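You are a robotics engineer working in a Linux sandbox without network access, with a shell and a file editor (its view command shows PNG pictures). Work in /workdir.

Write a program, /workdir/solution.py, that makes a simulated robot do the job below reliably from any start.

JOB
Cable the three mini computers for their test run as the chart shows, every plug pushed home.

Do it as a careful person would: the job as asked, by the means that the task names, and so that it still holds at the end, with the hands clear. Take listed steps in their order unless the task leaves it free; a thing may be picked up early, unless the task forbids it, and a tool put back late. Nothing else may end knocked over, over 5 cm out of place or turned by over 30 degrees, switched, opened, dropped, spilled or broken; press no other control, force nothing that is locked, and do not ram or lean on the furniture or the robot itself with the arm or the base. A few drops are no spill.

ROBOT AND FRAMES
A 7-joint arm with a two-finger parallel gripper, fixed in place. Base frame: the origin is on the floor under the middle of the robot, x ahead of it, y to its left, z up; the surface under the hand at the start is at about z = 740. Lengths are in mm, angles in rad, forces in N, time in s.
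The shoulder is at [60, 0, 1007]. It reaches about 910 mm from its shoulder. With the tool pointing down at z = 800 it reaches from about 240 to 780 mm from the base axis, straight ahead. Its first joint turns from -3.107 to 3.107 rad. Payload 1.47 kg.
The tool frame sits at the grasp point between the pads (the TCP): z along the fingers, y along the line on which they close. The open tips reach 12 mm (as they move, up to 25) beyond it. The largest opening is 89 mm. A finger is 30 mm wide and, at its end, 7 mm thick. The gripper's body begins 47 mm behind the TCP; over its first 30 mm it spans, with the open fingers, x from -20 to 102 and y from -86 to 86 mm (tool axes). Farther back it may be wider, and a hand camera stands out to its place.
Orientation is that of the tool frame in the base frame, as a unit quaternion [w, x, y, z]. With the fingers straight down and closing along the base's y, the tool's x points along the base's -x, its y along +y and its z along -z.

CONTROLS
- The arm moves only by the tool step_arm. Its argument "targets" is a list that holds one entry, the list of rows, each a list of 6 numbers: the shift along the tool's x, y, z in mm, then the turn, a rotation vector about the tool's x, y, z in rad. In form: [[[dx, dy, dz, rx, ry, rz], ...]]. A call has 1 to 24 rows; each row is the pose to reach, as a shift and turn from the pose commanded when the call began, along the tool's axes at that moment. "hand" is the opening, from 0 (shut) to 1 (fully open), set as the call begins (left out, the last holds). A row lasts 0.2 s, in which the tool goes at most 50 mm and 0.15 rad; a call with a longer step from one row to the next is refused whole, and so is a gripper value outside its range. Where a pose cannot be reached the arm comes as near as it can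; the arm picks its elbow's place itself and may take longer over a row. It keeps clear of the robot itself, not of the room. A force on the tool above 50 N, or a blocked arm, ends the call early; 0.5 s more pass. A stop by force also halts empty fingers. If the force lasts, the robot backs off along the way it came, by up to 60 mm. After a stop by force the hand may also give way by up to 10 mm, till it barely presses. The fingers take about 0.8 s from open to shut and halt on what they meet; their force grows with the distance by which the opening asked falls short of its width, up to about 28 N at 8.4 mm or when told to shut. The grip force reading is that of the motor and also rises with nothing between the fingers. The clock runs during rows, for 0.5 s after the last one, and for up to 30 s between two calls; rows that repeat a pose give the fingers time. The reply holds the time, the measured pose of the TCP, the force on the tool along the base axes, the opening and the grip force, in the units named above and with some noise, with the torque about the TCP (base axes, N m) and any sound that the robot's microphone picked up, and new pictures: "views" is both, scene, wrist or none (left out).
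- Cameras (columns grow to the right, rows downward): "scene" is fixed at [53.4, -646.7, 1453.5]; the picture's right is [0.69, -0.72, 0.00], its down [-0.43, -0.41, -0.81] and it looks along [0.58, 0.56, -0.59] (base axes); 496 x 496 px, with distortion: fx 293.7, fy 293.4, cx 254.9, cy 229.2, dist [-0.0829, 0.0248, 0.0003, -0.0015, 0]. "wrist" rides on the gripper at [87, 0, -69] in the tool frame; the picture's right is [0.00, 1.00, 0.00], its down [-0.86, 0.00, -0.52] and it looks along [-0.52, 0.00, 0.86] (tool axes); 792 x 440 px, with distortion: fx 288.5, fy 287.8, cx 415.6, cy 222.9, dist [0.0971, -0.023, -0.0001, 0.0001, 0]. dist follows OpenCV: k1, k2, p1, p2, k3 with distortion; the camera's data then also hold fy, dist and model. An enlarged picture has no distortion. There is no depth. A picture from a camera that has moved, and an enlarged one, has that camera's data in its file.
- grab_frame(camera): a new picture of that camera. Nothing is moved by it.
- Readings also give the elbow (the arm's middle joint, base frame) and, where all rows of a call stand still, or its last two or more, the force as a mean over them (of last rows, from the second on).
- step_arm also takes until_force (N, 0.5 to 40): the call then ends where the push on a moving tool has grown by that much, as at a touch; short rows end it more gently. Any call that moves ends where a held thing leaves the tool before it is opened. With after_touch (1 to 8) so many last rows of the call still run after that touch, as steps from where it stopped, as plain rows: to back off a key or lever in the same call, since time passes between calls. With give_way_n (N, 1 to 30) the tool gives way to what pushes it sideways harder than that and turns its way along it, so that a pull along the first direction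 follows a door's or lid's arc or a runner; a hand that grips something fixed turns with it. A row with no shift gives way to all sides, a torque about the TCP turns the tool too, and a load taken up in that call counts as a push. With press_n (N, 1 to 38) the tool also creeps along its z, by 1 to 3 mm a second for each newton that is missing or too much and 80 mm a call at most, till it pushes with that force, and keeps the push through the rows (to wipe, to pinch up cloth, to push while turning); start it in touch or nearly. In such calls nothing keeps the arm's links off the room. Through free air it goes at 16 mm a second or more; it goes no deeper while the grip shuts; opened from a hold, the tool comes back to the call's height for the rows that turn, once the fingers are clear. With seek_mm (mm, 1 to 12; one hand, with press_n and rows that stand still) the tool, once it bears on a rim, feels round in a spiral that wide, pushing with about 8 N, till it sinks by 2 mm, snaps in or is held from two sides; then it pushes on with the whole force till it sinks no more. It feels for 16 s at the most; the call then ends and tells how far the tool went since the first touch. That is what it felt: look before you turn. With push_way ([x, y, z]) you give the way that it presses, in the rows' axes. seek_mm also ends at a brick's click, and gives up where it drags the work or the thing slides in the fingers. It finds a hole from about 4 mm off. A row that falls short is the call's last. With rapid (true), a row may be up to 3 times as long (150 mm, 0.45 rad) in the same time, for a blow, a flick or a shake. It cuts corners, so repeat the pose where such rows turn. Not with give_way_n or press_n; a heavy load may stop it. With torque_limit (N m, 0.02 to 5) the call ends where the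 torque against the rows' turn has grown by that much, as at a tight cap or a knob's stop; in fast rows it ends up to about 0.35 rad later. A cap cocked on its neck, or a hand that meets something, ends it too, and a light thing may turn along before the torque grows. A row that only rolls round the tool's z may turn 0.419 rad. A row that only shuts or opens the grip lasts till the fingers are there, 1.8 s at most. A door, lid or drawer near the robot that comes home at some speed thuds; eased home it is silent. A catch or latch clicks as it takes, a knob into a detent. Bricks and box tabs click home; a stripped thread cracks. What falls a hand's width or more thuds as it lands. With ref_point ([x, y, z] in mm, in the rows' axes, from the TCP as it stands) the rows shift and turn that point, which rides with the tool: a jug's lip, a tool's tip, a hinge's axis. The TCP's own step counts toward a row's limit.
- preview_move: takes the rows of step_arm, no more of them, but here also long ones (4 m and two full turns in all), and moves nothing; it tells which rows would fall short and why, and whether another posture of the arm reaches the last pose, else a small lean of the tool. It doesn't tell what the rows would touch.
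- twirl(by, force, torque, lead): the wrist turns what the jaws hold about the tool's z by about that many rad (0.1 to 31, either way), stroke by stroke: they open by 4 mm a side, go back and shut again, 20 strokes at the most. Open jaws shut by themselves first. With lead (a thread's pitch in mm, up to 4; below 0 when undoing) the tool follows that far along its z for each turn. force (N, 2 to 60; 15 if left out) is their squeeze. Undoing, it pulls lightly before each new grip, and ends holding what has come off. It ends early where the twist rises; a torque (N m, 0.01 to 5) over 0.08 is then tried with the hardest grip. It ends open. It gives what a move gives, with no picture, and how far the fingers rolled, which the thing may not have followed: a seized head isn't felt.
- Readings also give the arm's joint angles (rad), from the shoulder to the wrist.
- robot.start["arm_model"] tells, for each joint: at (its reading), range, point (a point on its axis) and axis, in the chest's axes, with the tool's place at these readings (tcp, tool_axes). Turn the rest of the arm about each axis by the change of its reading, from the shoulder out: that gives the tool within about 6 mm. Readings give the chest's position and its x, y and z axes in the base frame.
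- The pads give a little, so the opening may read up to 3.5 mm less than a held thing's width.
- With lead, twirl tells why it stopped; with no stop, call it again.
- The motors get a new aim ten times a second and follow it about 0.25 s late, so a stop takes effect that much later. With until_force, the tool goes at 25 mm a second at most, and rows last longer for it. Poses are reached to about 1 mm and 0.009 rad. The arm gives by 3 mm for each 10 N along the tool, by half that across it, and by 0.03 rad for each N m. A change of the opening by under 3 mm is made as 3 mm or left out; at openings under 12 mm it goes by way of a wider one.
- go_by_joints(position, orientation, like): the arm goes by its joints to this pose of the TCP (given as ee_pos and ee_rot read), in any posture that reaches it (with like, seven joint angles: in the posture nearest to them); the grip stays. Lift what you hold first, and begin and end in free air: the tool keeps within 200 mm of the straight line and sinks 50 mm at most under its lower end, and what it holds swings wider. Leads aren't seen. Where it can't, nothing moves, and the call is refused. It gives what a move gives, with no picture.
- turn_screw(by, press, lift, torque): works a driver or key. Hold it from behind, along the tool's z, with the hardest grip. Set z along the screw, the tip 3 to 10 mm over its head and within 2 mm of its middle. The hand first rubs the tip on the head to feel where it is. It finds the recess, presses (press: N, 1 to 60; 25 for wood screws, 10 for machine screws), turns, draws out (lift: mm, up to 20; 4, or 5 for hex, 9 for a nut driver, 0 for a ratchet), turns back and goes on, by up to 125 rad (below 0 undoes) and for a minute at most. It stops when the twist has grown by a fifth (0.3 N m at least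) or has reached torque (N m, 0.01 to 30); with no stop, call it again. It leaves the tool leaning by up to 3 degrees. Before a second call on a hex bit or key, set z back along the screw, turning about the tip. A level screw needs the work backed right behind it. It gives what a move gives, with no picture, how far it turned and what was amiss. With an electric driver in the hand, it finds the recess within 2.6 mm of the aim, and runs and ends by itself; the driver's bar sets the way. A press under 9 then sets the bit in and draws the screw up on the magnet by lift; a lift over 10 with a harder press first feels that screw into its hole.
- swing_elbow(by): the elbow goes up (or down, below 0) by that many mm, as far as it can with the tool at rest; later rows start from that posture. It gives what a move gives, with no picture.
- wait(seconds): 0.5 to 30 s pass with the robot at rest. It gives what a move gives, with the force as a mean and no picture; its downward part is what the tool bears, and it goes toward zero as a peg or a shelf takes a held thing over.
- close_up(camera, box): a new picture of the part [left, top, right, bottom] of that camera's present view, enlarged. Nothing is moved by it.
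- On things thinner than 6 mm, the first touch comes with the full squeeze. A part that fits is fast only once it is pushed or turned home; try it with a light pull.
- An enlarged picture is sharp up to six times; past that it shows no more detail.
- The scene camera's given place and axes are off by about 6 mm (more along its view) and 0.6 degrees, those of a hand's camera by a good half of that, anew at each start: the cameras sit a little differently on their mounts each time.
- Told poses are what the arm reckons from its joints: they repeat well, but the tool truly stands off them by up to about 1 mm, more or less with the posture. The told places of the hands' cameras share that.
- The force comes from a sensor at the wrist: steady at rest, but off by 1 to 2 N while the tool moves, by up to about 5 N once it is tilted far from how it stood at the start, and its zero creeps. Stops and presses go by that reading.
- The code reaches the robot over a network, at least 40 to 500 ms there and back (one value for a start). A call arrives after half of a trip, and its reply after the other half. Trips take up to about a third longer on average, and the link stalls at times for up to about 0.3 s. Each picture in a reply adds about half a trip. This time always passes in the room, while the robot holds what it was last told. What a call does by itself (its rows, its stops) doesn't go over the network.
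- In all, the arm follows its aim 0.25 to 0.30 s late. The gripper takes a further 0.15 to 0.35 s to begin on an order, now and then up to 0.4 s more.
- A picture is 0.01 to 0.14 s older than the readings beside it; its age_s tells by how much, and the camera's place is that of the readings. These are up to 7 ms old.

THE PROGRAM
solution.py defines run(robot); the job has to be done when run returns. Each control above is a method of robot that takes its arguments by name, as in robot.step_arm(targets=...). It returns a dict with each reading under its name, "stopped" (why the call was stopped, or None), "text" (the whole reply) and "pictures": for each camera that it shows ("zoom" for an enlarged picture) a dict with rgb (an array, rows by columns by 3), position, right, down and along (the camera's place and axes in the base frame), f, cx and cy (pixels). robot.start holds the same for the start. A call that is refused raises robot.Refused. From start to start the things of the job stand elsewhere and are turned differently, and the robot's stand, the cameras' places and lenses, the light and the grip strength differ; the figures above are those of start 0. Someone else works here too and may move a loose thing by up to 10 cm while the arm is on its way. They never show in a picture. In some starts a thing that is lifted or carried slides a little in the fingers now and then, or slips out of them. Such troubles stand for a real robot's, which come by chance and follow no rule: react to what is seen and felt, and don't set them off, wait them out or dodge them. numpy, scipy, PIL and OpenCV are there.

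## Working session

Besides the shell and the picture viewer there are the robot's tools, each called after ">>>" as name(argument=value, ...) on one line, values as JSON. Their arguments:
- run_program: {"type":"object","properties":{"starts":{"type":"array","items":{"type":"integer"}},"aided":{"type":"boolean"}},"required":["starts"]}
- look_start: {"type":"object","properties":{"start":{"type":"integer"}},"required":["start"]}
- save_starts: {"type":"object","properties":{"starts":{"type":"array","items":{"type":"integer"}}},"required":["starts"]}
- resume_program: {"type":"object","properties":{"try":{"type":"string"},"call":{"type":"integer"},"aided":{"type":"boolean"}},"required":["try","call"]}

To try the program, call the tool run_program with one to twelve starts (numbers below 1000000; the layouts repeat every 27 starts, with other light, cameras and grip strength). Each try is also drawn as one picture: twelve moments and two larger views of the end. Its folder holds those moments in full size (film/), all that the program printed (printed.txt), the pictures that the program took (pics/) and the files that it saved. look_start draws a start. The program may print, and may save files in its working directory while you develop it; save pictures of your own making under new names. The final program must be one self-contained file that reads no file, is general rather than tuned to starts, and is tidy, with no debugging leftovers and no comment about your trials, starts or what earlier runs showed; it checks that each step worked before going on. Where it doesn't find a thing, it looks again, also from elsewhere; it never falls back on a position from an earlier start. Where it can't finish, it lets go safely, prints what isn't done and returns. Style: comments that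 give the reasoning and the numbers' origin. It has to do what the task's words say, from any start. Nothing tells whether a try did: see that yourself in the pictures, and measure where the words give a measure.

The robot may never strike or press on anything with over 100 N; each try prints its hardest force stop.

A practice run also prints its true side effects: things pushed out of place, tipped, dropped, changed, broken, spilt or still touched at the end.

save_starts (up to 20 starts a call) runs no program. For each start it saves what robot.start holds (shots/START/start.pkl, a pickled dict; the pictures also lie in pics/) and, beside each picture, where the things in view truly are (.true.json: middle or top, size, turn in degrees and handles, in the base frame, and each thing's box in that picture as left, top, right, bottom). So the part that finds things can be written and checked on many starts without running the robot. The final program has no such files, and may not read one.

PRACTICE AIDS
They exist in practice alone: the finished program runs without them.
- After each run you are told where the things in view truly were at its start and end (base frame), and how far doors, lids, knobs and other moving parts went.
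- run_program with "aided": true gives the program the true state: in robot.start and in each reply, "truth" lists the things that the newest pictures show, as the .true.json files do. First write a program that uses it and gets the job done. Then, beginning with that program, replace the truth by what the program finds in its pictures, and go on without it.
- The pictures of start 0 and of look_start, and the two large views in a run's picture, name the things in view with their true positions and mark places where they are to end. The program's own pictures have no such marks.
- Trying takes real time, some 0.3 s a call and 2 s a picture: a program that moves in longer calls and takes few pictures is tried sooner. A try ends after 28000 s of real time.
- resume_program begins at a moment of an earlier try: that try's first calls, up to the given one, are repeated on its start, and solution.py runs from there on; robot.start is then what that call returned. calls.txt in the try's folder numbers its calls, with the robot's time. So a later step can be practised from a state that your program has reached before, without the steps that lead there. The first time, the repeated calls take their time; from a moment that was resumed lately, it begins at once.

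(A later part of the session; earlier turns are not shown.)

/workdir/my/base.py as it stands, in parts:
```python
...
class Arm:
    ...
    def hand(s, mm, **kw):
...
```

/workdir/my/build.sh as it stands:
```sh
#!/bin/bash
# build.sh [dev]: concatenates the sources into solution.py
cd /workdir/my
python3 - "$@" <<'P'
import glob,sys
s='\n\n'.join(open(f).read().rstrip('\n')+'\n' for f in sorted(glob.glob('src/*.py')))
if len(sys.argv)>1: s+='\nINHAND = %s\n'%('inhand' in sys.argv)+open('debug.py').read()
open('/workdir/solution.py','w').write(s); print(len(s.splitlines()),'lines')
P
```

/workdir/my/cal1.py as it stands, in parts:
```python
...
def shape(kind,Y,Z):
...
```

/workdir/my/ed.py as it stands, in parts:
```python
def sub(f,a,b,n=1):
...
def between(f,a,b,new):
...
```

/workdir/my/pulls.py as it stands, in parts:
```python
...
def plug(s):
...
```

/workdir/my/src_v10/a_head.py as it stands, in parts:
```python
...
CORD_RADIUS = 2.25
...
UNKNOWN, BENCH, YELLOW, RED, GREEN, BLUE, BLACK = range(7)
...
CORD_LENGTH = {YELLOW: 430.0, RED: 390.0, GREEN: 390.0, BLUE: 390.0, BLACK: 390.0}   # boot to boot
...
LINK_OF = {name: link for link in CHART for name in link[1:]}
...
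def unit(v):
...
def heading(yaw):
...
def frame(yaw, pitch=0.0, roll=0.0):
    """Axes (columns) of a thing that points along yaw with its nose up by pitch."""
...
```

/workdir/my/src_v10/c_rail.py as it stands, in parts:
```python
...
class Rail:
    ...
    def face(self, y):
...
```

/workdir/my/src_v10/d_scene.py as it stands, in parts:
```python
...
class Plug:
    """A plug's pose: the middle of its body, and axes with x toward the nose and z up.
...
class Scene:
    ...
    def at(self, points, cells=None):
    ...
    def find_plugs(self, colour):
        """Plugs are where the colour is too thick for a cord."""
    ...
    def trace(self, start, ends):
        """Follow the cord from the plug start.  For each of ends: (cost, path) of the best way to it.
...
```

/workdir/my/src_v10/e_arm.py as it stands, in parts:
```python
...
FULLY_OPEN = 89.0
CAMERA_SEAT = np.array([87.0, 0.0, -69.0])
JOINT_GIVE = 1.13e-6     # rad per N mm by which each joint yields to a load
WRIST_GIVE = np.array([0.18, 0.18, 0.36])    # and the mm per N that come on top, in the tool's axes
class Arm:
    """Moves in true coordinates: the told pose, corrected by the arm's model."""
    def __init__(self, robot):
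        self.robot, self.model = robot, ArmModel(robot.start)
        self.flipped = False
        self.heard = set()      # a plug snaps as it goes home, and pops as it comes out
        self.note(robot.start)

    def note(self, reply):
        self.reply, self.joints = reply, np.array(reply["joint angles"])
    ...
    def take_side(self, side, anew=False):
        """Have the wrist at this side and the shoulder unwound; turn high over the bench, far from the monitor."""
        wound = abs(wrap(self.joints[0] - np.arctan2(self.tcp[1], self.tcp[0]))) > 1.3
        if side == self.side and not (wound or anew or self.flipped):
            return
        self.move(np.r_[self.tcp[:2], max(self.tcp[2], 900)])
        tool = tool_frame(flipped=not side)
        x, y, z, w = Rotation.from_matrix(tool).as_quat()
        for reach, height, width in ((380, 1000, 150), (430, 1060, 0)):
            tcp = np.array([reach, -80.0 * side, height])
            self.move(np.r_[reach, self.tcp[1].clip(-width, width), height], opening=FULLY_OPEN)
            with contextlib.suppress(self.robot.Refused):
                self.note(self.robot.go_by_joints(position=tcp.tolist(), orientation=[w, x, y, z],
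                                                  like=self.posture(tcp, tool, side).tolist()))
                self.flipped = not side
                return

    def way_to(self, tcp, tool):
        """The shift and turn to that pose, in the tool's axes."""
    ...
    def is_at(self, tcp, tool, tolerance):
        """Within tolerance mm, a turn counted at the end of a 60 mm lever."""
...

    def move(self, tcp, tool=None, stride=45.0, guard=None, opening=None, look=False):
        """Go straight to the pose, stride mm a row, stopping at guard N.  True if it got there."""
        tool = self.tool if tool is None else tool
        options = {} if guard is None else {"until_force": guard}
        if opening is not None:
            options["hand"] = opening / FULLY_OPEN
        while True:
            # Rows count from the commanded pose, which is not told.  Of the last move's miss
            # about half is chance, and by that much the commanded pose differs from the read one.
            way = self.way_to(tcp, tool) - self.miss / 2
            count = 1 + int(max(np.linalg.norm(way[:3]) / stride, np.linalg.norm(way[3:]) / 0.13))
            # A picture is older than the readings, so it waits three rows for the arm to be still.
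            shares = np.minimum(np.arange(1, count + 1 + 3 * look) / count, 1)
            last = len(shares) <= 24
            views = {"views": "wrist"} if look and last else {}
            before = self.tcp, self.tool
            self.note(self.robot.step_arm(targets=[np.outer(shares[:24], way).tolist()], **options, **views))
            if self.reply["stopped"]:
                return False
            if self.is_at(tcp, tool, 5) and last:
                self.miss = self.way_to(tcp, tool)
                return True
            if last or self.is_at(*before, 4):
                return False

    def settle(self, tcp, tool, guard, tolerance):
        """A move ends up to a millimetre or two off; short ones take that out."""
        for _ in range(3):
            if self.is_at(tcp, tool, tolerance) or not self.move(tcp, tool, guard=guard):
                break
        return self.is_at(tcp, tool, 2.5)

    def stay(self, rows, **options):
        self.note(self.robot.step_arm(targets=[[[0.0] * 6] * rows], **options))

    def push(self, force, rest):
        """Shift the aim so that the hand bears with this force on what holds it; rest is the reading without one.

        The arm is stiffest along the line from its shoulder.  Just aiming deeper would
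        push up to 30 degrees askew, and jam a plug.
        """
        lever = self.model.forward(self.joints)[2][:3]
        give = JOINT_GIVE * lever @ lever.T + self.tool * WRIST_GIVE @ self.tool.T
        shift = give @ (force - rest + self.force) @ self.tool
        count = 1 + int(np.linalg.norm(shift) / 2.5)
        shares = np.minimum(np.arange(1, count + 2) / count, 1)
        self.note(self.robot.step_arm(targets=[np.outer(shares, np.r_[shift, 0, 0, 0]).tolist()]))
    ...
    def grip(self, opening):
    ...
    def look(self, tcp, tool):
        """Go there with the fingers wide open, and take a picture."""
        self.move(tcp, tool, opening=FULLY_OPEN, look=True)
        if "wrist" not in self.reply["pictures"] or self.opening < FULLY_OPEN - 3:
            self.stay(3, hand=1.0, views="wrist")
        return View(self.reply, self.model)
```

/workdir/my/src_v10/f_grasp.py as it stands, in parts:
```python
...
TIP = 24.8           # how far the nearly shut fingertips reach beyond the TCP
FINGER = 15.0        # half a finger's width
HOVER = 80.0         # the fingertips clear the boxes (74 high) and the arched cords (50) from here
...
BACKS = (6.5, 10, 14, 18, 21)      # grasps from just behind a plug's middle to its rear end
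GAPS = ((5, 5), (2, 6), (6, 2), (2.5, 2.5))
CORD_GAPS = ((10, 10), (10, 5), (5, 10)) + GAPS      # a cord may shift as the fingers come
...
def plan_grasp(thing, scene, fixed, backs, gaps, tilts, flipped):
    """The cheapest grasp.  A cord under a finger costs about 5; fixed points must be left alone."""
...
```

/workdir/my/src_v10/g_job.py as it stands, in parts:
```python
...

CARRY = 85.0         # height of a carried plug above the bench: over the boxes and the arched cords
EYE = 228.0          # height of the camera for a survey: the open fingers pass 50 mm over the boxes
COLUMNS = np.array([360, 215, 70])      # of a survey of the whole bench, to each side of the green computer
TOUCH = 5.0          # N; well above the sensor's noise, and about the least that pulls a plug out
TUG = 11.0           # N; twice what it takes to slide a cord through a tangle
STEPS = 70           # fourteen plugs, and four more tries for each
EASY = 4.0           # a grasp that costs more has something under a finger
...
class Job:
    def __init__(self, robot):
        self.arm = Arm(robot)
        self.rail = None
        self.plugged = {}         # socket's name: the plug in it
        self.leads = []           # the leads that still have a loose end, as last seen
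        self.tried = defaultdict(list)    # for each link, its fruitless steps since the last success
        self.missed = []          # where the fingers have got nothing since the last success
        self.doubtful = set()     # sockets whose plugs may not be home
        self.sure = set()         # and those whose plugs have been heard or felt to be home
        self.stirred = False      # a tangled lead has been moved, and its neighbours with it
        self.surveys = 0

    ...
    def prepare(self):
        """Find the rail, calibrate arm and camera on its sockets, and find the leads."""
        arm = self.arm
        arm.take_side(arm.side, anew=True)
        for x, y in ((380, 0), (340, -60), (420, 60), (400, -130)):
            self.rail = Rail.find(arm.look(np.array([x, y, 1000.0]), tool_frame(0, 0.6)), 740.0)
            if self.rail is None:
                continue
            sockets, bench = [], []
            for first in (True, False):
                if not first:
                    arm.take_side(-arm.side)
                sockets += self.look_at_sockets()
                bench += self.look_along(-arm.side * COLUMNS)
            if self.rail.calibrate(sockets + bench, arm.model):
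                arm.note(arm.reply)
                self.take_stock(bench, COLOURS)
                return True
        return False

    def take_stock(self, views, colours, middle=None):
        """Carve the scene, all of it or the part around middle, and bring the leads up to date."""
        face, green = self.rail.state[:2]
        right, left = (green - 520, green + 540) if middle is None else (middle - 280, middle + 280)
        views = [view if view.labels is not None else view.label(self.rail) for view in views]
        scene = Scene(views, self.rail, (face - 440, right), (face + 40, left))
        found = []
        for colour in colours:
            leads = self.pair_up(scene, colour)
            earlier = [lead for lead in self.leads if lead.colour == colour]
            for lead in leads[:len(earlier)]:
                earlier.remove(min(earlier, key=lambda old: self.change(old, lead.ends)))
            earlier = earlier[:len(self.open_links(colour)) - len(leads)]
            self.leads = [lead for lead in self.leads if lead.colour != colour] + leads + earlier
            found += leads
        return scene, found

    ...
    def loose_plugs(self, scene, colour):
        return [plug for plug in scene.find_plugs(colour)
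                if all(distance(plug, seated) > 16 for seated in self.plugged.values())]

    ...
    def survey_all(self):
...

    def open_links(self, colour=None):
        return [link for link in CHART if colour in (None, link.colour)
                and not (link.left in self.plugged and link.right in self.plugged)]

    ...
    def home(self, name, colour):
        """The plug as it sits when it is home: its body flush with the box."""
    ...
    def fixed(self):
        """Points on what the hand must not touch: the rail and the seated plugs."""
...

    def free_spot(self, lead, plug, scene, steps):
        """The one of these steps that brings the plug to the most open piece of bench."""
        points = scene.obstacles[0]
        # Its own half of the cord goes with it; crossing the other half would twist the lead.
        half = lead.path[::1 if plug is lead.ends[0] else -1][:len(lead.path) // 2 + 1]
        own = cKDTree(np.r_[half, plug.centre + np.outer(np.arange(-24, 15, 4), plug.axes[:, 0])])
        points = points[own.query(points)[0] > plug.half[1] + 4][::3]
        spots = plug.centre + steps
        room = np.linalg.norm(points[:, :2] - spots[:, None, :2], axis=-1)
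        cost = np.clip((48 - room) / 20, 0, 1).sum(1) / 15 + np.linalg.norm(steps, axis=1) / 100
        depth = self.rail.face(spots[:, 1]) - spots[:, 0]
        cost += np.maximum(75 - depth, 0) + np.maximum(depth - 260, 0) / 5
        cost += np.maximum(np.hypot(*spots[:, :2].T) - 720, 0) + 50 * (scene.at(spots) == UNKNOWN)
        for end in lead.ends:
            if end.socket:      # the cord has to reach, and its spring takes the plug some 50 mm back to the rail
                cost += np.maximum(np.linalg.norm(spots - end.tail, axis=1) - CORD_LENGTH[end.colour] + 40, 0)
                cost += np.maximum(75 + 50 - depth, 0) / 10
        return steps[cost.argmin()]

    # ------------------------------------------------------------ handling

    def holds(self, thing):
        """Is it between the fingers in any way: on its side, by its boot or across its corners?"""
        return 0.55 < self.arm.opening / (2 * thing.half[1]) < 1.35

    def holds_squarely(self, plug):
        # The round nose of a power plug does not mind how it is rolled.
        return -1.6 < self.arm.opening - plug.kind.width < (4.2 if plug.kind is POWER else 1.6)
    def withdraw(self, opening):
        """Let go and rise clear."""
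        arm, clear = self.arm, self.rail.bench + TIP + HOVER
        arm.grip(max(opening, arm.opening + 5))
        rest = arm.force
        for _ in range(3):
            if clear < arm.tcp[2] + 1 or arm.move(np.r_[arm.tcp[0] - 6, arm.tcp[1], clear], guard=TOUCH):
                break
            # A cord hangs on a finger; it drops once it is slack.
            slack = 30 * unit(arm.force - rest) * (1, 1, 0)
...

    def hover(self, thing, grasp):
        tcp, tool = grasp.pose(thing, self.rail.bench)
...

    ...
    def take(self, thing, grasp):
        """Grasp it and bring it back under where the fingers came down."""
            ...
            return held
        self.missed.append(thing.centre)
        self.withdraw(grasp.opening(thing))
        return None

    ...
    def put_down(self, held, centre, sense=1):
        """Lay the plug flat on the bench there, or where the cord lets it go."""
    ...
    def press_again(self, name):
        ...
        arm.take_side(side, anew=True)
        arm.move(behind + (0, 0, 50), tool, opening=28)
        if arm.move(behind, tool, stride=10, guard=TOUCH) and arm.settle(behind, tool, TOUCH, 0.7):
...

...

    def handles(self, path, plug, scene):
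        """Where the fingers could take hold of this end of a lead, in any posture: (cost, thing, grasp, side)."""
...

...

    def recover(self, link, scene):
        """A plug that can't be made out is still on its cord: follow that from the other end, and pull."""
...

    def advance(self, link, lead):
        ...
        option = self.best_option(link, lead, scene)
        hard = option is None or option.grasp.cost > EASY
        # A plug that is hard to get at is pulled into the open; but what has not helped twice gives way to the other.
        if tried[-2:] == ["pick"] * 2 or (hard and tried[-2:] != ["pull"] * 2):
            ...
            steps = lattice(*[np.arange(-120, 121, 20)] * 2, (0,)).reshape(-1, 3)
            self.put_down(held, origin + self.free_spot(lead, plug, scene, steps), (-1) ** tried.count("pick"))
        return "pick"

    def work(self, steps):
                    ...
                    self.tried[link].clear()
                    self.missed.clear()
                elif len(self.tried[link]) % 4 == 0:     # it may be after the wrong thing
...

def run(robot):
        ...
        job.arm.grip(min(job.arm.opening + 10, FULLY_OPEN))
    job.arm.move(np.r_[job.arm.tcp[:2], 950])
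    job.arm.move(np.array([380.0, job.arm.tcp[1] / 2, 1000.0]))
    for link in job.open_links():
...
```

View /workdir/my/w.png

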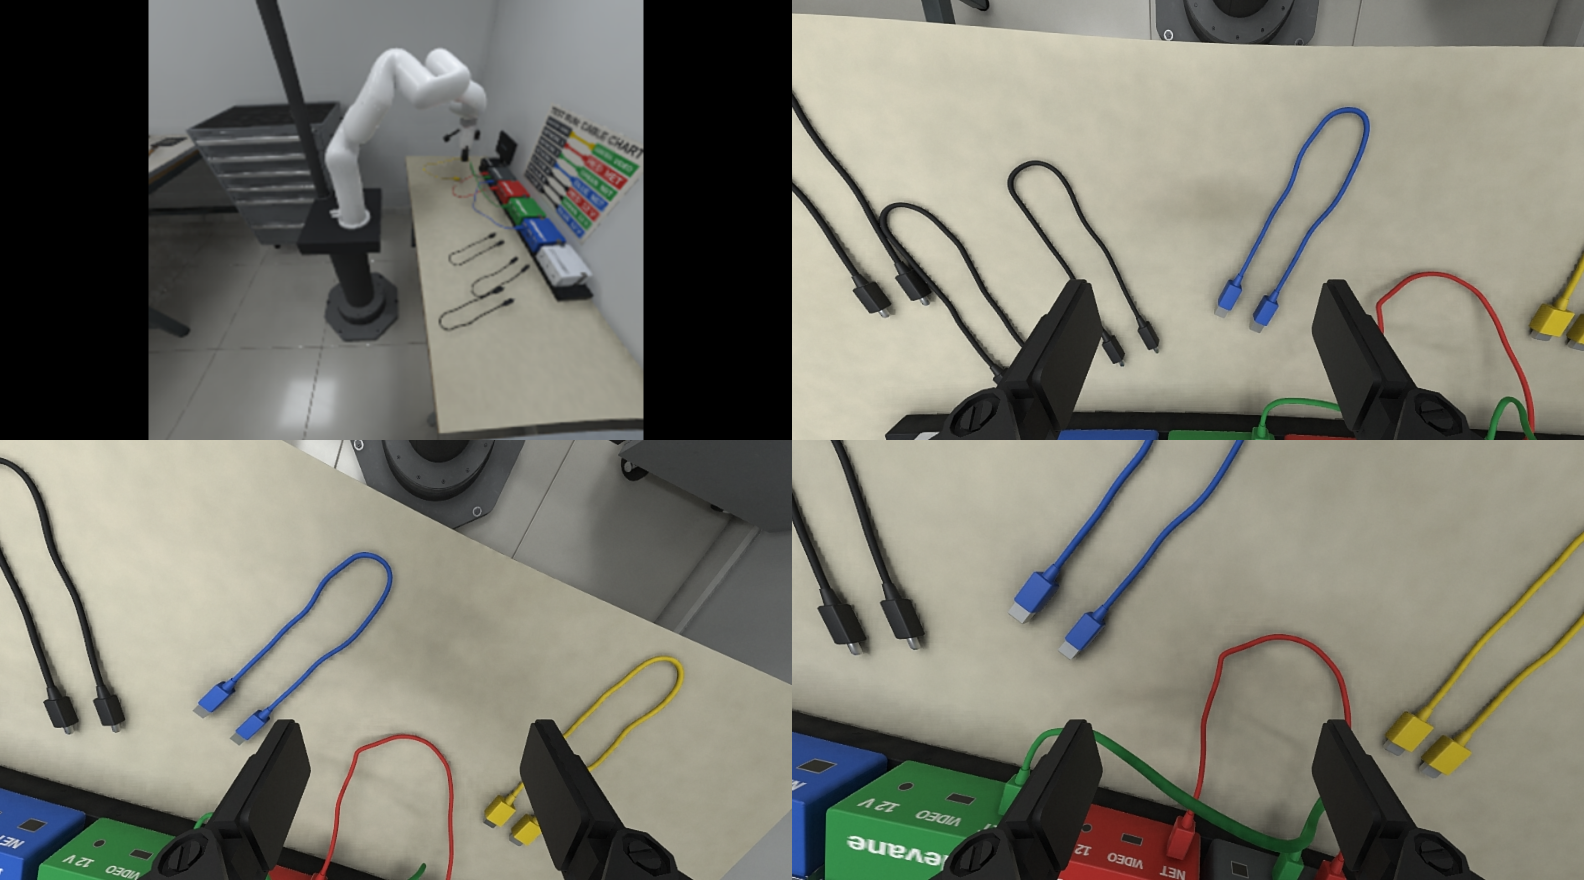

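```bash
cd /workdir/my && cp -r src src_v10
cat ed.py; cat src/debug.py 2>/dev/null | head -5; cat debug.py | head -90; python - <<'E'
import cv2,glob,numpy as np
for r in (92,96,71,72,73,74,75,76):
    f=sorted(glob.glob(f'/workdir/runs/027_start{r}/top_*.png'),key=lambda s:int(s.split('_')[-1][:-4]))[2]
    im=cv2.imread(f); w=(im.min(2)>200)
    rows=[np.nonzero(w[:,c])[0].max() for c in range(im.shape[1]//3,2*im.shape[1]//3,20) if w[:,c].any()]
    print(r,f[-11:],im.shape,np.median(rows)/im.shape[0]*480-40)
E
```

```text
def sub(f,a,b,n=1):
    s=open(f).read(); assert s.count(a)>=1,(f,a); assert n!=1 or s.count(a)==1,(f,a,s.count(a)); open(f,'w').write(s.replace(a,b))
def between(f,a,b,new):
    s=open(f).read(); i=s.index(a); j=s.index(b,i) if b else len(s); open(f,'w').write(s[:i]+new+s[j:])
A,B,R,D,E,F,G=['/workdir/my/src/%s.py'%n for n in 'a_head b_view c_rail d_scene e_arm f_grasp g_job'.split()]


# ================================================================ development only
import pickle, time, traceback
np.set_printoptions(suppress=True, precision=2, linewidth=200)
_PAL = np.array([(90,90,90),(235,235,235),(0,200,230),(40,40,220),(40,170,40),(220,90,30),(0,0,0)], np.uint8)
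_NAMES = '? bench yellow red green blue black'.split()
class _Tap:
    def __init__(s, robot):
        s.r = robot; s.start = robot.start; s.Refused = robot.Refused; s.n = 0
        s.f = open('log.pkl', 'wb'); s.t = open('trace.txt', 'w'); s.dump('start', {}, robot.start); s.depth = 0; s.clock = 0
    def dump(s, name, kw, r):
        r = dict(r); r['pictures'] = {k: dict(p, rgb=cv2.imencode('.png', np.ascontiguousarray(p['rgb']), [cv2.IMWRITE_PNG_COMPRESSION, 1])[1]) for k, p in r.get('pictures', {}).items()}
        pickle.dump((name, kw, r), s.f); s.f.flush()
    def say(s, *a):
        print(*a, file=s.t, flush=True)
    def __getattr__(s, name):
        def call(**kw):
            r = getattr(s.r, name)(**kw); s.n += 1; s.dump(name, kw, r)
            if 'seek_mm' in kw: _event('seek')
            s.snaps = getattr(s, '__dict__').get('snaps', 0) + ('snap' in r.get('text', '').partition('heard')[2][:30])
            if 'pop' in r.get('text', '').partition('heard')[2][:30]: _event('POP')
            if 'ee_pos' in r:
                s.clock = r['clock']
                extra = [l[:70] for l in r['text'].splitlines() if l.startswith(('heard', 'the tool went', 'stops so'))]
                s.say('      #%d %.0fs' % (s.n, r['clock']), name[:4], {k: (round(v, 2) if isinstance(v, float) else v) for k, v in kw.items() if k in ('hand', 'until_force', 'seek_mm', 'press_n')},
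                      r['ee_pos'], 'F', r['force'], 'op', r['opening'], 'j', r['joint angles'][0], r['joint angles'][6], 'REACH' * ('out of reach' in r['text']), (r['stopped'] or '')[:60], *extra)
            return r
        return call
def _topview(sc, k=2):
    c = sc.cells; occ = np.zeros(c.shape, bool); occ[tuple(np.rint((sc.obstacles[0] - sc.origin) / sc.CELL).astype(int).T)] = True
    top = c.shape[2] - 1 - occ[..., ::-1].argmax(-1)
    lab = np.where(occ.any(-1), np.take_along_axis(c, top[..., None], -1)[..., 0], np.where(sc.well_seen, 1, 0))
    im = _PAL[lab].astype(float); h = np.where(occ.any(-1), top, 0)[..., None] / 30.
    im = (im * (1 - h) + h * np.array([255, 0, 255])).astype(np.uint8)
    im = cv2.resize(im[::-1, ::-1], None, fx=k, fy=k, interpolation=cv2.INTER_NEAREST)
    def px(p):
        p = np.asarray(p, float); i = (p[..., :2] - sc.origin[:2]) / sc.CELL[:2]
        return np.stack([(c.shape[1] - 0.5 - i[..., 1]) * k, (c.shape[0] - 0.5 - i[..., 0]) * k], -1).round().astype(np.int32)
    return im, px
def _drawplug(im, px, p, col=(255, 0, 255)):
    c = np.array([(1, 1), (1, -1), (-1, -1), (-1, 1)]) * p.half[:2] @ p.axes[:, :2].T + p.centre
    cv2.polylines(im, [px(c)], True, col, 1); cv2.line(im, tuple(map(int, px(p.centre))), tuple(map(int, px(p.centre + 24 * p.axes[:, 0]))), col, 1)
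    cv2.putText(im, '%.2f' % p.score, tuple(map(int, px(p.centre + 32 * p.axes[:, 0]) + [-12, 0])), 0, 0.4, col, 1)
def _show(x):
    if isinstance(x, Plug): return '<%s %s y%.0f p%.0f r%.0f s%.2f %s>' % (_NAMES[x.colour], x.centre.round(1), *np.degrees([x.yaw, x.pitch, x.roll]), x.score, x.socket or 'SIDE' * x.on_side)
    if isinstance(x, Grasp): return '<grasp c%.1f b%.0f %s t%.2f %s e%s>' % (x.cost, x.back, x.gaps, x.tilt, 'shallow' * x.shallow + 'FLIP' * x.flipped, x.entry[:2].round())
    if isinstance(x, Lead): return 'Lead(%s %s n%d)' % (_show(x.ends[0]), _show(x.ends[1]), len(x.path))
    if isinstance(x, Link): return x.left + '-' + x.right
    if isinstance(x, Scene): return 'scene'
    if isinstance(x, float): return '%.2f' % x
    if isinstance(x, np.ndarray): return str(x.round(1)) if x.size < 10 else 'array'
    if isinstance(x, (tuple, list)): return '(' + ', '.join(map(_show, x)) + ')' if not (x and isinstance(x[0], View)) else '%d views' % len(x)
    return str(x)[:40]
_TAP = None; _EVENTS = []; _IM = [None]
def _hook(cls, name, after=None):
    f = getattr(cls, name)
    def g(self, *a, **k):
        t = time.process_time(); r = f(self, *a, **k)
        _TAP.say('%s%s -> %s [%.1fs]' % (name, _show(a), _show(r), time.process_time() - t))
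        if after: after(self, a, r)
        return r
    setattr(cls, name, g)
def _stock(job, a, r):
    sc, found = r; im, px = _topview(sc, 2 if len(a) > 2 else 1.5)
    for lead in found:
        cv2.polylines(im, [px(lead.path)], False, (255, 255, 0), 1)
        for p in lead.ends: _drawplug(im, px, p)
    name = 'top_%03d.png' % _TAP.n; cv2.putText(im, name[:-4], (4, 14), 0, 0.5, (0, 255, 255), 1); cv2.imwrite(name, im); _IM[0] = im, px, name
def _drawgrasp(job, thing, g):
    im, px, name = _IM[0]; tcp, tool = g.pose(thing, job.rail.bench); w = g.opening(thing) / 2
    for e, col in ((g.entry, (0, 200, 200)), (0, (0, 128, 255))):
        for s in (1, -1):
            cv2.polylines(im, [px(np.array([(15, s * w, TIP), (15, s * (w + 8), TIP), (-15, s * (w + 8), TIP), (-15, s * w, TIP)]) @ tool.T + tcp + e)], True, col, 1)
    cv2.putText(im, _show(g), (4, 30), 0, 0.45, (0, 255, 255), 1); cv2.imwrite(name, im)
def _event(text): _EVENTS.append('%s@%d' % (text, _TAP.n))
_hook(Job, 'take_stock', _stock)
_hook(Job, 'best_option', lambda j, a, r: r and _drawgrasp(j, r.plug, r.grasp))
_hook(Job, 'take', lambda j, a, r: (_drawgrasp(j, *a), r or _event('take-fail')))
_hook(Job, 'pick', lambda j, a, r: (a[0].side or _event('flip'), r or _event('pick-fail')))
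_hook(Job, 'insert', lambda j, a, r: r or _event('insert-fail'))
for _n in ('pull_out', 'put_down', 'survey_all', 'press_again', 'unplug', 'recover'): _hook(Job, _n, lambda j, a, r, n=_n: _event(n))
for _n in ('choose', 'push_home', 'free_spot', 'prepare', 'enter', 'is_caught'): _hook(Job, _n)
_hook(Job, 'inspect', lambda j, a, r: (_TAP.say('doubtful', j.doubtful), j.doubtful and _event('doubt:' + ','.join(j.doubtful)))); STEPS = 40
_hook(Rail, 'calibrate')
_hook(Job, 'tipping_pose', lambda j, a, r: _event('tip' if r else 'no-tip'))
_work = Job.work
def _work2(job, steps):
    _work(job, steps); _event('END snaps=%d' % _TAP.snaps)
    face, green = job.rail.state[:2]; job.turn_to(-200)
92 top_063.png (640, 748, 3) 398.75
96 top_065.png (640, 748, 3) 401.75
71 top_062.png (640, 748, 3) 400.25
72 top_066.png (640, 748, 3) 392.75
73 top_065.png (640, 748, 3) 388.25
74 top_062.png (640, 748, 3) 395.75
75 top_064.png (640, 748, 3) 395.75
76 top_061.png (640, 748, 3) 397.25
```

```bash
cd /workdir/my && python - <<'E'
exec(open('ed.py').read())
# ---- arm
sub(E,'''JOINT_GIVE =''','''TOUCH = 5.0              # N; well above the sensor's noise, and about the least that pulls a plug out
LOOPS = 945.0            # the TCP's height at which the fingers pass over a twisted cord that stands on end
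JOINT_GIVE =''')
sub(G,'''TOUCH = 5.0          # N; well above the sensor's noise, and about the least that pulls a plug out
''','')
sub(E,'''        self.note(robot.start)

''','''        self.wary = False       # a cord has caught a finger
        self.note(robot.start)
        self.free = self.force  # what the sensor last read in free air

''')
sub(E,'''        self.move(np.r_[self.tcp[:2], max(self.tcp[2], 900)])
''','')
sub(E,'''self.move(np.r_[reach, self.tcp[1].clip(-width, width), height], opening=FULLY_OPEN)''','''self.travel(np.r_[reach, self.tcp[1].clip(-width, width), height])''')
between(E,'    def move(self','            before = self.tcp','''    def move(self, tcp, tool=None, stride=45.0, guard=None, opening=None, look=False, over=0):
        """Go to the pose, straight or by way of the height over, stride mm a row, stopping at guard N.

        True if it got there.
        """
        tool = self.tool if tool is None else tool
        options = {} if guard is None else {"until_force": guard}
        if opening is not None:
            options["hand"] = opening / FULLY_OPEN
        while True:
            # Rows count from the commanded pose, which is not told.  Of the last move's miss
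            # about half is chance, and by that much the commanded pose differs from the read one.
            way, up = self.way_to(tcp, tool) - self.miss / 2, np.r_[self.tool[2], 0, 0, 0]
            corners = 0 * way, up * max(over - self.tcp[2], 0), way + up * max(over - tcp[2], 0), way
            rows = []
            for a, b in zip(corners, corners[1:]):
                count = np.linalg.norm((b - a).reshape(2, 3), axis=1) / (stride, 0.13)
                rows += np.linspace(a, b, int(np.ceil(count.max())) + 1)[1:].tolist()
            # A picture is older than the readings, so it waits three rows for the arm to be still.
            rows += [way.tolist()] * (3 if look else int(not rows))
            last = len(rows) <= 24
            views = {"views": "wrist"} if look and last else {}
''')
sub(E,'''targets=[np.outer(shares[:24], way).tolist()], **options, **views))''','''targets=[rows[:24]], **options, **views))''')
sub(E,'''            if last or self.is_at(*before, 4):
                return False
''','''            if last or self.is_at(*before, 4):
                return False
            over *= len(rows) > 24 + 3 * look + 3      # on its way down already

    def rise(self, height, front=np.inf):
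        """Go up by feel, and no farther forward than front."""
        for _ in range(6):
            if self.tcp[2] > height - 1 or self.move(np.r_[self.tcp[0] - 6, self.tcp[1], height], guard=TOUCH):
                break
            # A taut cord clings to the pads, and drops once it is slack.  The guard counts that release, too.
            pull = self.force - self.free
            slack = self.tcp + 25 * unit(pull * (1, 1, 0))
            slack[0] = min(slack[0], max(front, self.tcp[0]))
            self.move(slack, guard=TOUCH + np.linalg.norm(pull), opening=min(self.opening + 6, FULLY_OPEN))

    def travel(self, tcp, tool=None, opening=FULLY_OPEN, look=False):
        """Hop over the cords with an empty hand.  Once one has caught a finger all the same, feel the way."""
        self.move(tcp, tool, guard=8 if self.wary else None, opening=opening, look=look, over=LOOPS)
        if self.reply["stopped"]:
            self.wary = True
            self.rise(LOOPS)
        else:
            self.free = self.force
''')
sub(E,'''        self.move(tcp, tool, opening=FULLY_OPEN, look=True)''','''        self.travel(tcp, tool, look=True)''')
# ---- job
between(G,'''        arm, clear = self.arm, self.rail.bench + TIP + HOVER''','''    def hover''','''        arm = self.arm
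        arm.grip(max(opening, arm.opening + 5))
        arm.rise(self.rail.bench + TIP + HOVER + 15, self.rail.face(arm.tcp[1]) - 60)

''')
sub(G,'''        arm.move(behind + (0, 0, 50), tool, opening=28)''','''        arm.travel(behind + (0, 0, 50), tool, opening=28)''')
sub(G,'''    job.arm.move(np.r_[job.arm.tcp[:2], 950])
    job.arm.move(np.array([380.0, job.arm.tcp[1] / 2, 1000.0]))''','''    job.arm.travel(np.array([380.0, job.arm.tcp[1] / 2, 1000.0]))''')
sub(G,'(face - 440, right)','(face - DEPTH, right)')
sub(G,'''CARRY = 85.0 ''','''DEPTH = 390          # of the bench in front of the rail
CARRY = 85.0 ''')
sub(G,'''        return [plug for plug in scene.find_plugs(colour)
                if all(''','''        """The floor beyond the bench's edge can pass for a black plug, so none counts there."""
        return [plug for plug in scene.find_plugs(colour) if self.depth(plug.centre) < DEPTH - 30
                and all(''')
sub(G,'''    def open_links(self''','''    def depth(self, points):
        """How far in front of the rail."""
        return self.rail.face(points[..., 1]) - points[..., 0]

    def open_links(self''')
between(G,'    def free_spot','''    # ------------------------------------------------------------ handling''','''    def crowding(self, lead, plugs, scene, steps):
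        """What it costs to shift these ends of a lead by each of the steps: they belong on open bench."""
        points = scene.obstacles[0]
        # An end's own half of the cord goes with it; crossing the other half would twist the lead.
        own = [lead.path[::1 if plug is lead.ends[0] else -1][:len(lead.path) // 2 + 1] for plug in plugs]
        own += [plug.centre + np.outer(np.arange(-24, 15, 4), plug.axes[:, 0]) for plug in plugs]
        points = points[cKDTree(np.concatenate(own)).query(points)[0] > plugs[0].half[1] + 4][::3]
        spots = np.array([plug.centre + steps for plug in plugs])
        room, depth = np.linalg.norm(points[:, :2] - spots[..., None, :2], axis=-1), self.depth(spots)
        costs = np.clip((48 - room) / 20, 0, 1).sum(-1) / 15 + np.linalg.norm(steps, axis=1) / 100
        costs += np.maximum(75 - depth, 0) + np.maximum(depth - 260, 0) / 5
        costs += np.maximum(np.linalg.norm(spots[..., :2], axis=-1) - 720, 0) + 50 * (scene.at(spots) == UNKNOWN)
        seated = [end for end in lead.ends if end.socket]
        for end in seated:      # the cord has to reach
            costs += np.maximum(np.linalg.norm(spots - end.tail, axis=-1) - CORD_LENGTH[end.colour] + 40, 0)
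        # The spring of a begun lead takes its plug some 50 mm back to the rail; arches reach out 130 mm.
        return np.mean(costs + np.maximum((75 + 50 if seated else 130 + 30) - depth, 0) / 10, 0)

    def barred(self, path, scene, start, steps):
        """For each of these steps from start: is an arched cord in the way, other than the one along path?"""
        points = scene.obstacles[0][::3]
        points = points[(points[:, 2] > self.rail.bench + 18) & (cKDTree(path).query(points)[0] > 10)]
        points, steps = (points - start)[:, None, :2], steps[:, :2]
        along = np.clip(np.sum(points * steps, -1) / np.sum(steps ** 2, -1), 0, 1)
        near = np.linalg.norm(points - along[..., None] * steps, axis=-1) < FINGER
        return np.sum(near & (along > 0), 0) > 13      # some 10 mm of cord

    def is_fenced(self, lead, scene):
        """Does it lie under arches, with no end plugged in?  Lifted from there it would wind round them."""
        return not any(end.socket for end in lead.ends) and any(
            self.barred(lead.path, scene, end.centre + (20, 0, 0), np.array([(-170, 0, 0)])) for end in lead.ends)

''')
between(G,'    def handles','    def recover','''    def handles(self, path, plug, scene, whole):
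        """Where the fingers could take hold of a lead, in any posture: (cost, thing, grasp, side, mm from the plug)."""
        things = [(plug, 0, BACKS, GAPS, 0)] if plug.score > 0 else []      # without a score it is only a guess
        for k in range(3, len(path) - 3, 3):
            x, y, _ = path[k - 3] - path[k + 3]
            # A cord has no front.  It may lie lower than it seems, and the pads are long enough to reach below it.
            centre = np.r_[path[k, :2], max(path[k, 2] - 15, self.rail.bench + CORD_RADIUS)]
            cord = Plug(plug.colour, centre, frame(np.arctan(y / (x or 1e-9))))
            cord.half = np.array([FINGER, CORD_RADIUS, CORD_RADIUS])
            # One end follows the hand best from near by, and both from the middle.
            cost = 2 + 0.1 * abs(k - whole * len(path) / 2) + (centre[2] - self.rail.bench) / 15
            things.append((cord, cost, (0,), CORD_GAPS, 5 * k))
        for thing, cost, backs, gaps, length in things:
            cost += EASY * sum(np.linalg.norm((thing.centre - place)[:2]) < 20 for place in self.used)
            for side in (self.arm.side, -self.arm.side):
                tilts = self.tilts([thing], side)
                if tilts:
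                    grasp = plan_grasp(thing, scene, self.fixed(), backs, gaps, tilts[::3], False)
                    if grasp.cost < (EASY if thing is plug else 2 * EASY):
                        yield cost + grasp.cost + 5 * grasp.shallow, thing, grasp, side, length
                    break

    def pull_out(self, lead, plug, scene):
        """Draw a plug that can't be taken to its socket from where it lies into the open, if need be by its cord."""
        arm, whole = self.arm, self.is_fenced(lead, scene) and len(lead.path) > 2
        plugs = lead.ends if whole else [plug]
        path = lead.path[::1 if plug is lead.ends[0] else -1]
        if len(path) < 3:
            path = scene.trace(plug, [None])[0][1]
        path = ndimage.uniform_filter1d(path, 3, axis=0, mode="nearest")
        away = np.pi + np.clip(plug.yaw, -1.2, 1.2) + np.linspace(-1.2, 1.2, 9)
        steps = np.concatenate([r * heading(away) for r in range(40, 141, 20)])
        crowding, pulls = self.crowding(lead, plugs, scene, steps), []
        for cost, thing, grasp, side, length in self.handles(path, plug, scene, whole):
            spots = thing.centre + steps
            # The hand has to get there: past the arches, over the bench, in reach, and within the cord's length.
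            excess = [self.depth(spots) - DEPTH + 15, 260 - np.linalg.norm(spots[:, :2], axis=1)]
            excess += [np.linalg.norm(spots - end.tail, axis=1) + length + 15 - CORD_LENGTH[end.colour]
                       for end in lead.ends if end.socket]
            costs = cost + crowding + 12 * self.barred(path, scene, thing.centre, steps)
            costs += np.maximum(excess, 0).sum(0) / 8
            pulls.append((costs.min(), thing, grasp, side, steps[costs.argmin()]))
        if not pulls:
            return False
        _, thing, grasp, side, step = min(pulls, key=lambda pull: pull[0])
        self.used.append(thing.centre)
        arm.take_side(side)
        self.hover(thing, grasp)
        held = self.take(thing, grasp)
        if held and thing is plug:
            self.put_down(held, plug.centre + step)
        elif held:
            start = arm.tcp
            arm.move(start + (0, 0, 8), guard=TOUCH)
            if not arm.move(arm.tcp + step, guard=TOUCH):
                arm.move(arm.tcp - 12 * unit(step), guard=2 * TOUCH)
            for end in plugs:
                end.centre = end.centre + (arm.tcp - start) * (1, 1, 0)
            self.withdraw(16)
        return True

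''')
sub(G,'''        self.missed = []          # where the fingers have got nothing since the last success''','''        self.used = []            # where the fingers have taken hold or missed since the last success''')
sub(G,'''        self.missed.append(thing.centre)
''','''        self.used.append(thing.centre)
''')
sub(G,'self.missed.clear()','self.used.clear()')
sub(G,'''        hard = option is None or option.grasp.cost > EASY
''','''        hard = option is None or option.grasp.cost > EASY or self.is_fenced(lead, scene)
''')
sub(G,'''            self.put_down(held, origin + self.free_spot(lead, plug, scene, steps), (-1) ** tried.count("pick"))''','''            step = steps[self.crowding(lead, [plug], scene, steps).argmin()]
            self.put_down(held, origin + step, (-1) ** tried.count("pick"))''')
sub('debug.py',"'push_home', 'free_spot', 'prepare'","'push_home', 'is_fenced', 'prepare'")
E
sed -n 88,120p debug.py; grep -n "def unit" -A4 src/a_head.py; grep -n "def face" -A4 src/c_rail.py; cat mkexp.sh; cat off.py | head -40
```

```text
def _work2(job, steps):
    _work(job, steps); _event('END snaps=%d' % _TAP.snaps)
    face, green = job.rail.state[:2]; job.turn_to(-200)
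    views = [job.look_from(face - dx, green + dy, h).label(job.rail) for dx, dy, h in ((110, 20, 228), (240, -40, 250), (150, -130, 228), (260, -230, 250), (110, -280, 228), (200, -350, 228))]
    sc = Scene(views, job.rail, (face - 300, green - 420), (face + 10, green + 160)); im, px = _topview(sc, 1); out = []
    hubs = [job.home('HUB ' + k, BLACK) for k in 'ABC']
    for c, col in (('RED', (0, 0, 255)), ('GREEN', (0, 200, 0)), ('BLUE', (255, 100, 0))):
        r = sc.trace(job.home(c + ' 12V', BLACK), hubs); k = int(np.argmin([x[0] for x in r])); out.append('%s%.0f' % ('ABC'[k], r[k][0]))
        if r[k][1] is not None: cv2.polylines(im, [px(r[k][1])], False, col, 1)
    cv2.imwrite('final.png', im); _EVENTS.append('black:' + ','.join(out))
Job.work = _work2
_run = run
def run(robot):
    global _TAP
    _TAP = _Tap(robot); _EVENTS.clear()
    try: _run(_TAP)
    except Exception:
        _TAP.say(traceback.format_exc()); print(traceback.format_exc()[-900:])
    print('calls', _TAP.n, 'clock', _TAP.clock, *_EVENTS)
70:def unit(v):
71-    return v / (np.linalg.norm(v, axis=-1, keepdims=True) + 1e-12)
72-
73-
74-def wrap(angle):
6:def face_grid(half_y, half_z):
7-    z, y = np.meshgrid(np.arange(-half_z, half_z + 0.01, FACE_STEP),
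8-                       np.arange(-half_y, half_y + 0.01, FACE_STEP), indexing="ij")
9-    return y, z
10-
--
79:    def face(self, y):
80-        return self.state[0] + self.state[3] * (y - self.state[1])
81-
82-    def covers(self, points, margin):
83-        """Are these points in the rail or its boxes, or nearer to them than margin?"""
#!/bin/bash
# mkexp.sh FILE "extra line": dev build + experiment, for resumed states
cd /workdir/my; ./build.sh dev; (cat $1; echo "$2") >> ../solution.py
sed -i 's/for x, y in ((380, 0), (340, -60), (420, 60), (400, -130)):/for x, y in ((400, -130), (380, 0), (340, -60), (420, 60)):/' ../solution.py
# offline harness: execute the src files into one namespace
import glob,pickle,os,sys,time
_src=''.join(open(f).read() for f in sorted(glob.glob('/workdir/my/src/*.py')))
exec(compile(_src,'src','exec'))
np.set_printoptions(suppress=True,precision=2,linewidth=200)
S7=(10,18,23,12,3,20,25,4,22,8,13,24)
PAL=np.array([(90,90,90),(235,235,235),(0,200,230),(40,40,220),(40,170,40),(220,90,30),(0,0,0)],np.uint8)
def load7(st):
    s,log=pickle.load(open(f'/workdir/runs/007_start{st}/log.pkl','rb'))
    mount=ArmModel(s); V=[View(r,mount) for t,r in log if t in('over','cal')]
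    rail=Rail.find(V[0],740.); g=rail.state[:2].copy(); ok=rail.calibrate(V,mount); assert ok
    views=[View(r,mount).label(rail) for t,r in log if t=='survey']
    T=[]
    for t,r in log:
        for q in r['truth']:
            if 'plug' in q['name'] and not any(np.linalg.norm(np.array(q['centre'])-o['centre'])<5 for o in T): T.append(q)
    return rail,mount,views,T,g
def topview(sc,k=2):
    c=sc.cells; occ=c>BENCH; top=c.shape[2]-1-occ[...,::-1].argmax(-1)
    lab=np.where(occ.any(-1),np.take_along_axis(c,top[...,None],-1)[...,0],np.where(sc.well_seen,1,0))
    im=PAL[lab].astype(float); h=np.where(occ.any(-1),top,0)[...,None]/30.
    im=(im*(1-h)+h*np.array([255,0,255])).astype(np.uint8)
    im=cv2.resize(im[::-1,::-1],None,fx=k,fy=k,interpolation=cv2.INTER_NEAREST)
    def px(p):
        p=np.asarray(p,float); i=(p[...,:2]-sc.origin[:2])/sc.CELL[:2]
        return np.stack([(c.shape[1]-0.5-i[...,1])*k,(c.shape[0]-0.5-i[...,0])*k],-1).round().astype(np.int32)
    return im,px
def drawplug(im,px,p,col=(255,0,255),txt=None):
    h=p.half; c=np.array([(1,1),(1,-1),(-1,-1),(-1,1)])*h[:2]@p.axes[:,:2].T+p.centre
    cv2.polylines(im,[px(c)],True,col,1); cv2.line(im,tuple(map(int,px(p.centre))),tuple(map(int,px(p.centre+24*p.axes[:,0]))),col,1)
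    cv2.putText(im,txt or '%.2f'%p.score,tuple(map(int,px(p.centre+32*p.axes[:,0])+[-12,0])),0,0.4,col,1)
def truthplug(q):
    col={'yel':YELLOW,'red':RED,'gre':GREEN,'blu':BLUE,'bla':BLACK}[q['name'][:3]]
    a=np.radians(q['yaw']+90); c=np.array(q['centre'])+heading(a)*(12-KIND[col].nose)/2
    return col,c,a
def crop(v,p,half=45,k=3):
    u=v.project(p.centre if hasattr(p,'centre') else np.array(p,float)); M=np.array([[k,0,k*(half-u[0])],[0,k,k*(half-u[1])]],float); n=2*half*k
    a=cv2.warpAffine(v.rgb[...,::-1],M,(n,n),flags=cv2.INTER_NEAREST); b=cv2.warpAffine(PAL[v.labels],M,(n,n),flags=cv2.INTER_NEAREST)
    if hasattr(p,'centre'):
        for q in v.project(p.outline(v.position)[0])@M[:,:2].T+M[:,2]:
```

```bash
cd /workdir/my && python - <<'E'
exec(open('ed.py').read())
sub(E,'''            over *= len(rows) > 24 + 3 * look + 3      # on its way down already
''','')
sub(E,'''self.opening + 6, FULLY_OPEN))

''','''self.opening + 6, FULLY_OPEN))
        else:
            self.wary = True

''')
sub(G,'''        things = [(plug, 0, BACKS, GAPS, 0)] if plug.score > 0 else []      # without a score it is only a guess''','''        things = [(plug, 0, BACKS, GAPS, 0)] if plug.score > 0 and not whole else []      # no score: only a guess''')
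E
cat > exp3.py <<'E'

# resumed state: take the seated plugs as given, then work on
_work3 = Job.work
def _resumed(job, steps):
    for name, link in LINK_OF.items():
        if name not in LOOSE:
            job.plugged[name] = job.home(name, link.colour); job.sure.add(name)
    job.leads = []; job.survey_all()
    _work3(job, N)
Job.work = _resumed
E
./mkexp.sh exp3.py "LOOSE=('GREEN 12V','HUB B'); N=10"; grep -n "^59[0-9] \|^60[0-5] " ../runs/027_start92/calls.txt | head -3; python tr.py 027_start92 588 593 all | cut -c1-120
```

```text
1747 lines
590:590 1374.3 s step_arm
591:591 1376.6 s step_arm
592:592 1378.9 s step_arm
#588 1370s {hand: 0.22} [635.6, -254.0, 804.1] F [-0.8, 0.1, -0.3] op 20.1 j -0.279 2.602
#589 1373s {u: 5.0} [629.3, -254.3, 842.8] F [-0.8, -0.2, -0.6] op 20.1 j -0.271 2.606
#590 1374s {hand: 1.0} [629.5, -254.3, 873.6] F [-1.0, 0.1, -0.2] op 88.7 j -0.264 2.615
press_again(BLUE 12V) -> None
#591 1377s {hand: 1.0} [571.7, -446.0, 902.3] F [-0.7, -0.3, -0.5] op 88.7 j -0.576 2.313
#592 1379s {hand: 1.0} [412.2, -506.8, 878.6] F [-1.2, 0.0, 0.1] op 88.7 j -0.663 2.185
#593 1381s {hand: 1.0} [412.9, -360.7, 878.3] F [-1.0, -0.2, -0.2] op 88.7 j -0.398 2.405
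```

>>> resume_program(try="027_start92", call=590)

```text
start 92: the program ran to its end; ended at 1658 s after 101 calls; force stops 2, the hardest at 138 N; side effects: none; picture: runs/028_start92/film.png
truly, at the start (base frame, mm): yellow video lead middle [389.0, 256.0, 743.0]; yellow video plug middle [516.0, 229.0, 746.0], turned -111.0 degrees; yellow video plug middle [500.0, 190.0, 746.0], turned -111.0 degrees; red network lead middle [464.0, 153.0, 743.0]; red network plug middle [584.0, 169.0, 746.0], turned -92.0 degrees; red network plug middle [582.0, 127.0, 746.0], turned -92.0 degrees; green network lead middle [407.0, 40.0, 743.0]; green network plug middle [528.0, 35.0, 746.0], turned -103.0 degrees; green network plug middle [519.0, -6.0, 746.0], turned -103.0 degrees; blue network lead middle [412.0, -105.0, 743.0]; blue network plug middle [532.0, -99.0, 746.0], turned -97.0 degrees; blue network plug middle [527.0, -140.0, 746.0], turned -97.0 degrees; black power lead middle [490.0, -157.0, 743.0]; black power plug middle [609.0, -152.0, 746.0], turned -125.0 degrees; black power plug middle [585.0, -186.0, 746.0], turned -125.0 degrees; black power lead middle [444.0, -230.0, 745.0]
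truly, at the end (base frame, mm): yellow video lead middle [590.0, 92.0, 778.0]; yellow video plug middle [665.0, 275.0, 788.0], turned -89.0 degrees; yellow video plug middle [665.0, -91.0, 788.0], turned -92.0 degrees; red network lead middle [554.0, 135.0, 764.0]; red network plug middle [667.0, 198.0, 788.0], turned -90.0 degrees; red network plug middle [667.0, 71.0, 788.0], turned -90.0 degrees; green network lead middle [563.0, 54.0, 765.0]; green network plug middle [667.0, 162.0, 788.0], turned -90.0 degrees; green network plug middle [667.0, -55.0, 787.0], turned -91.0 degrees; blue network lead middle [586.0, -27.0, 775.0]; blue network plug middle [667.0, 126.0, 788.0], turned -90.0 degrees; blue network plug middle [667.0, -182.0, 788.0], turned -91.0 degrees; black power lead middle [490.0, -157.0, 743.0]; black power plug middle [609.0, -152.0, 746.0], turned -125.0 degrees; black power plug middle [585.0, -186.0, 746.0], turned -125.0 degrees; black power lead middle [588.0, -158.0, 772.0]
Not done: MONITOR VIDEO to GREEN VIDEO
Not done: NETWORK 1 to RED NET
Not done: NETWORK 2 to GREEN NET
Not done: NETWORK 3 to BLUE NET
Not done: RED 12V to HUB A
Not done: GREEN 12V to HUB B
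Not done: BLUE 12V to HUB C
calls 101 clock 1657.7
```

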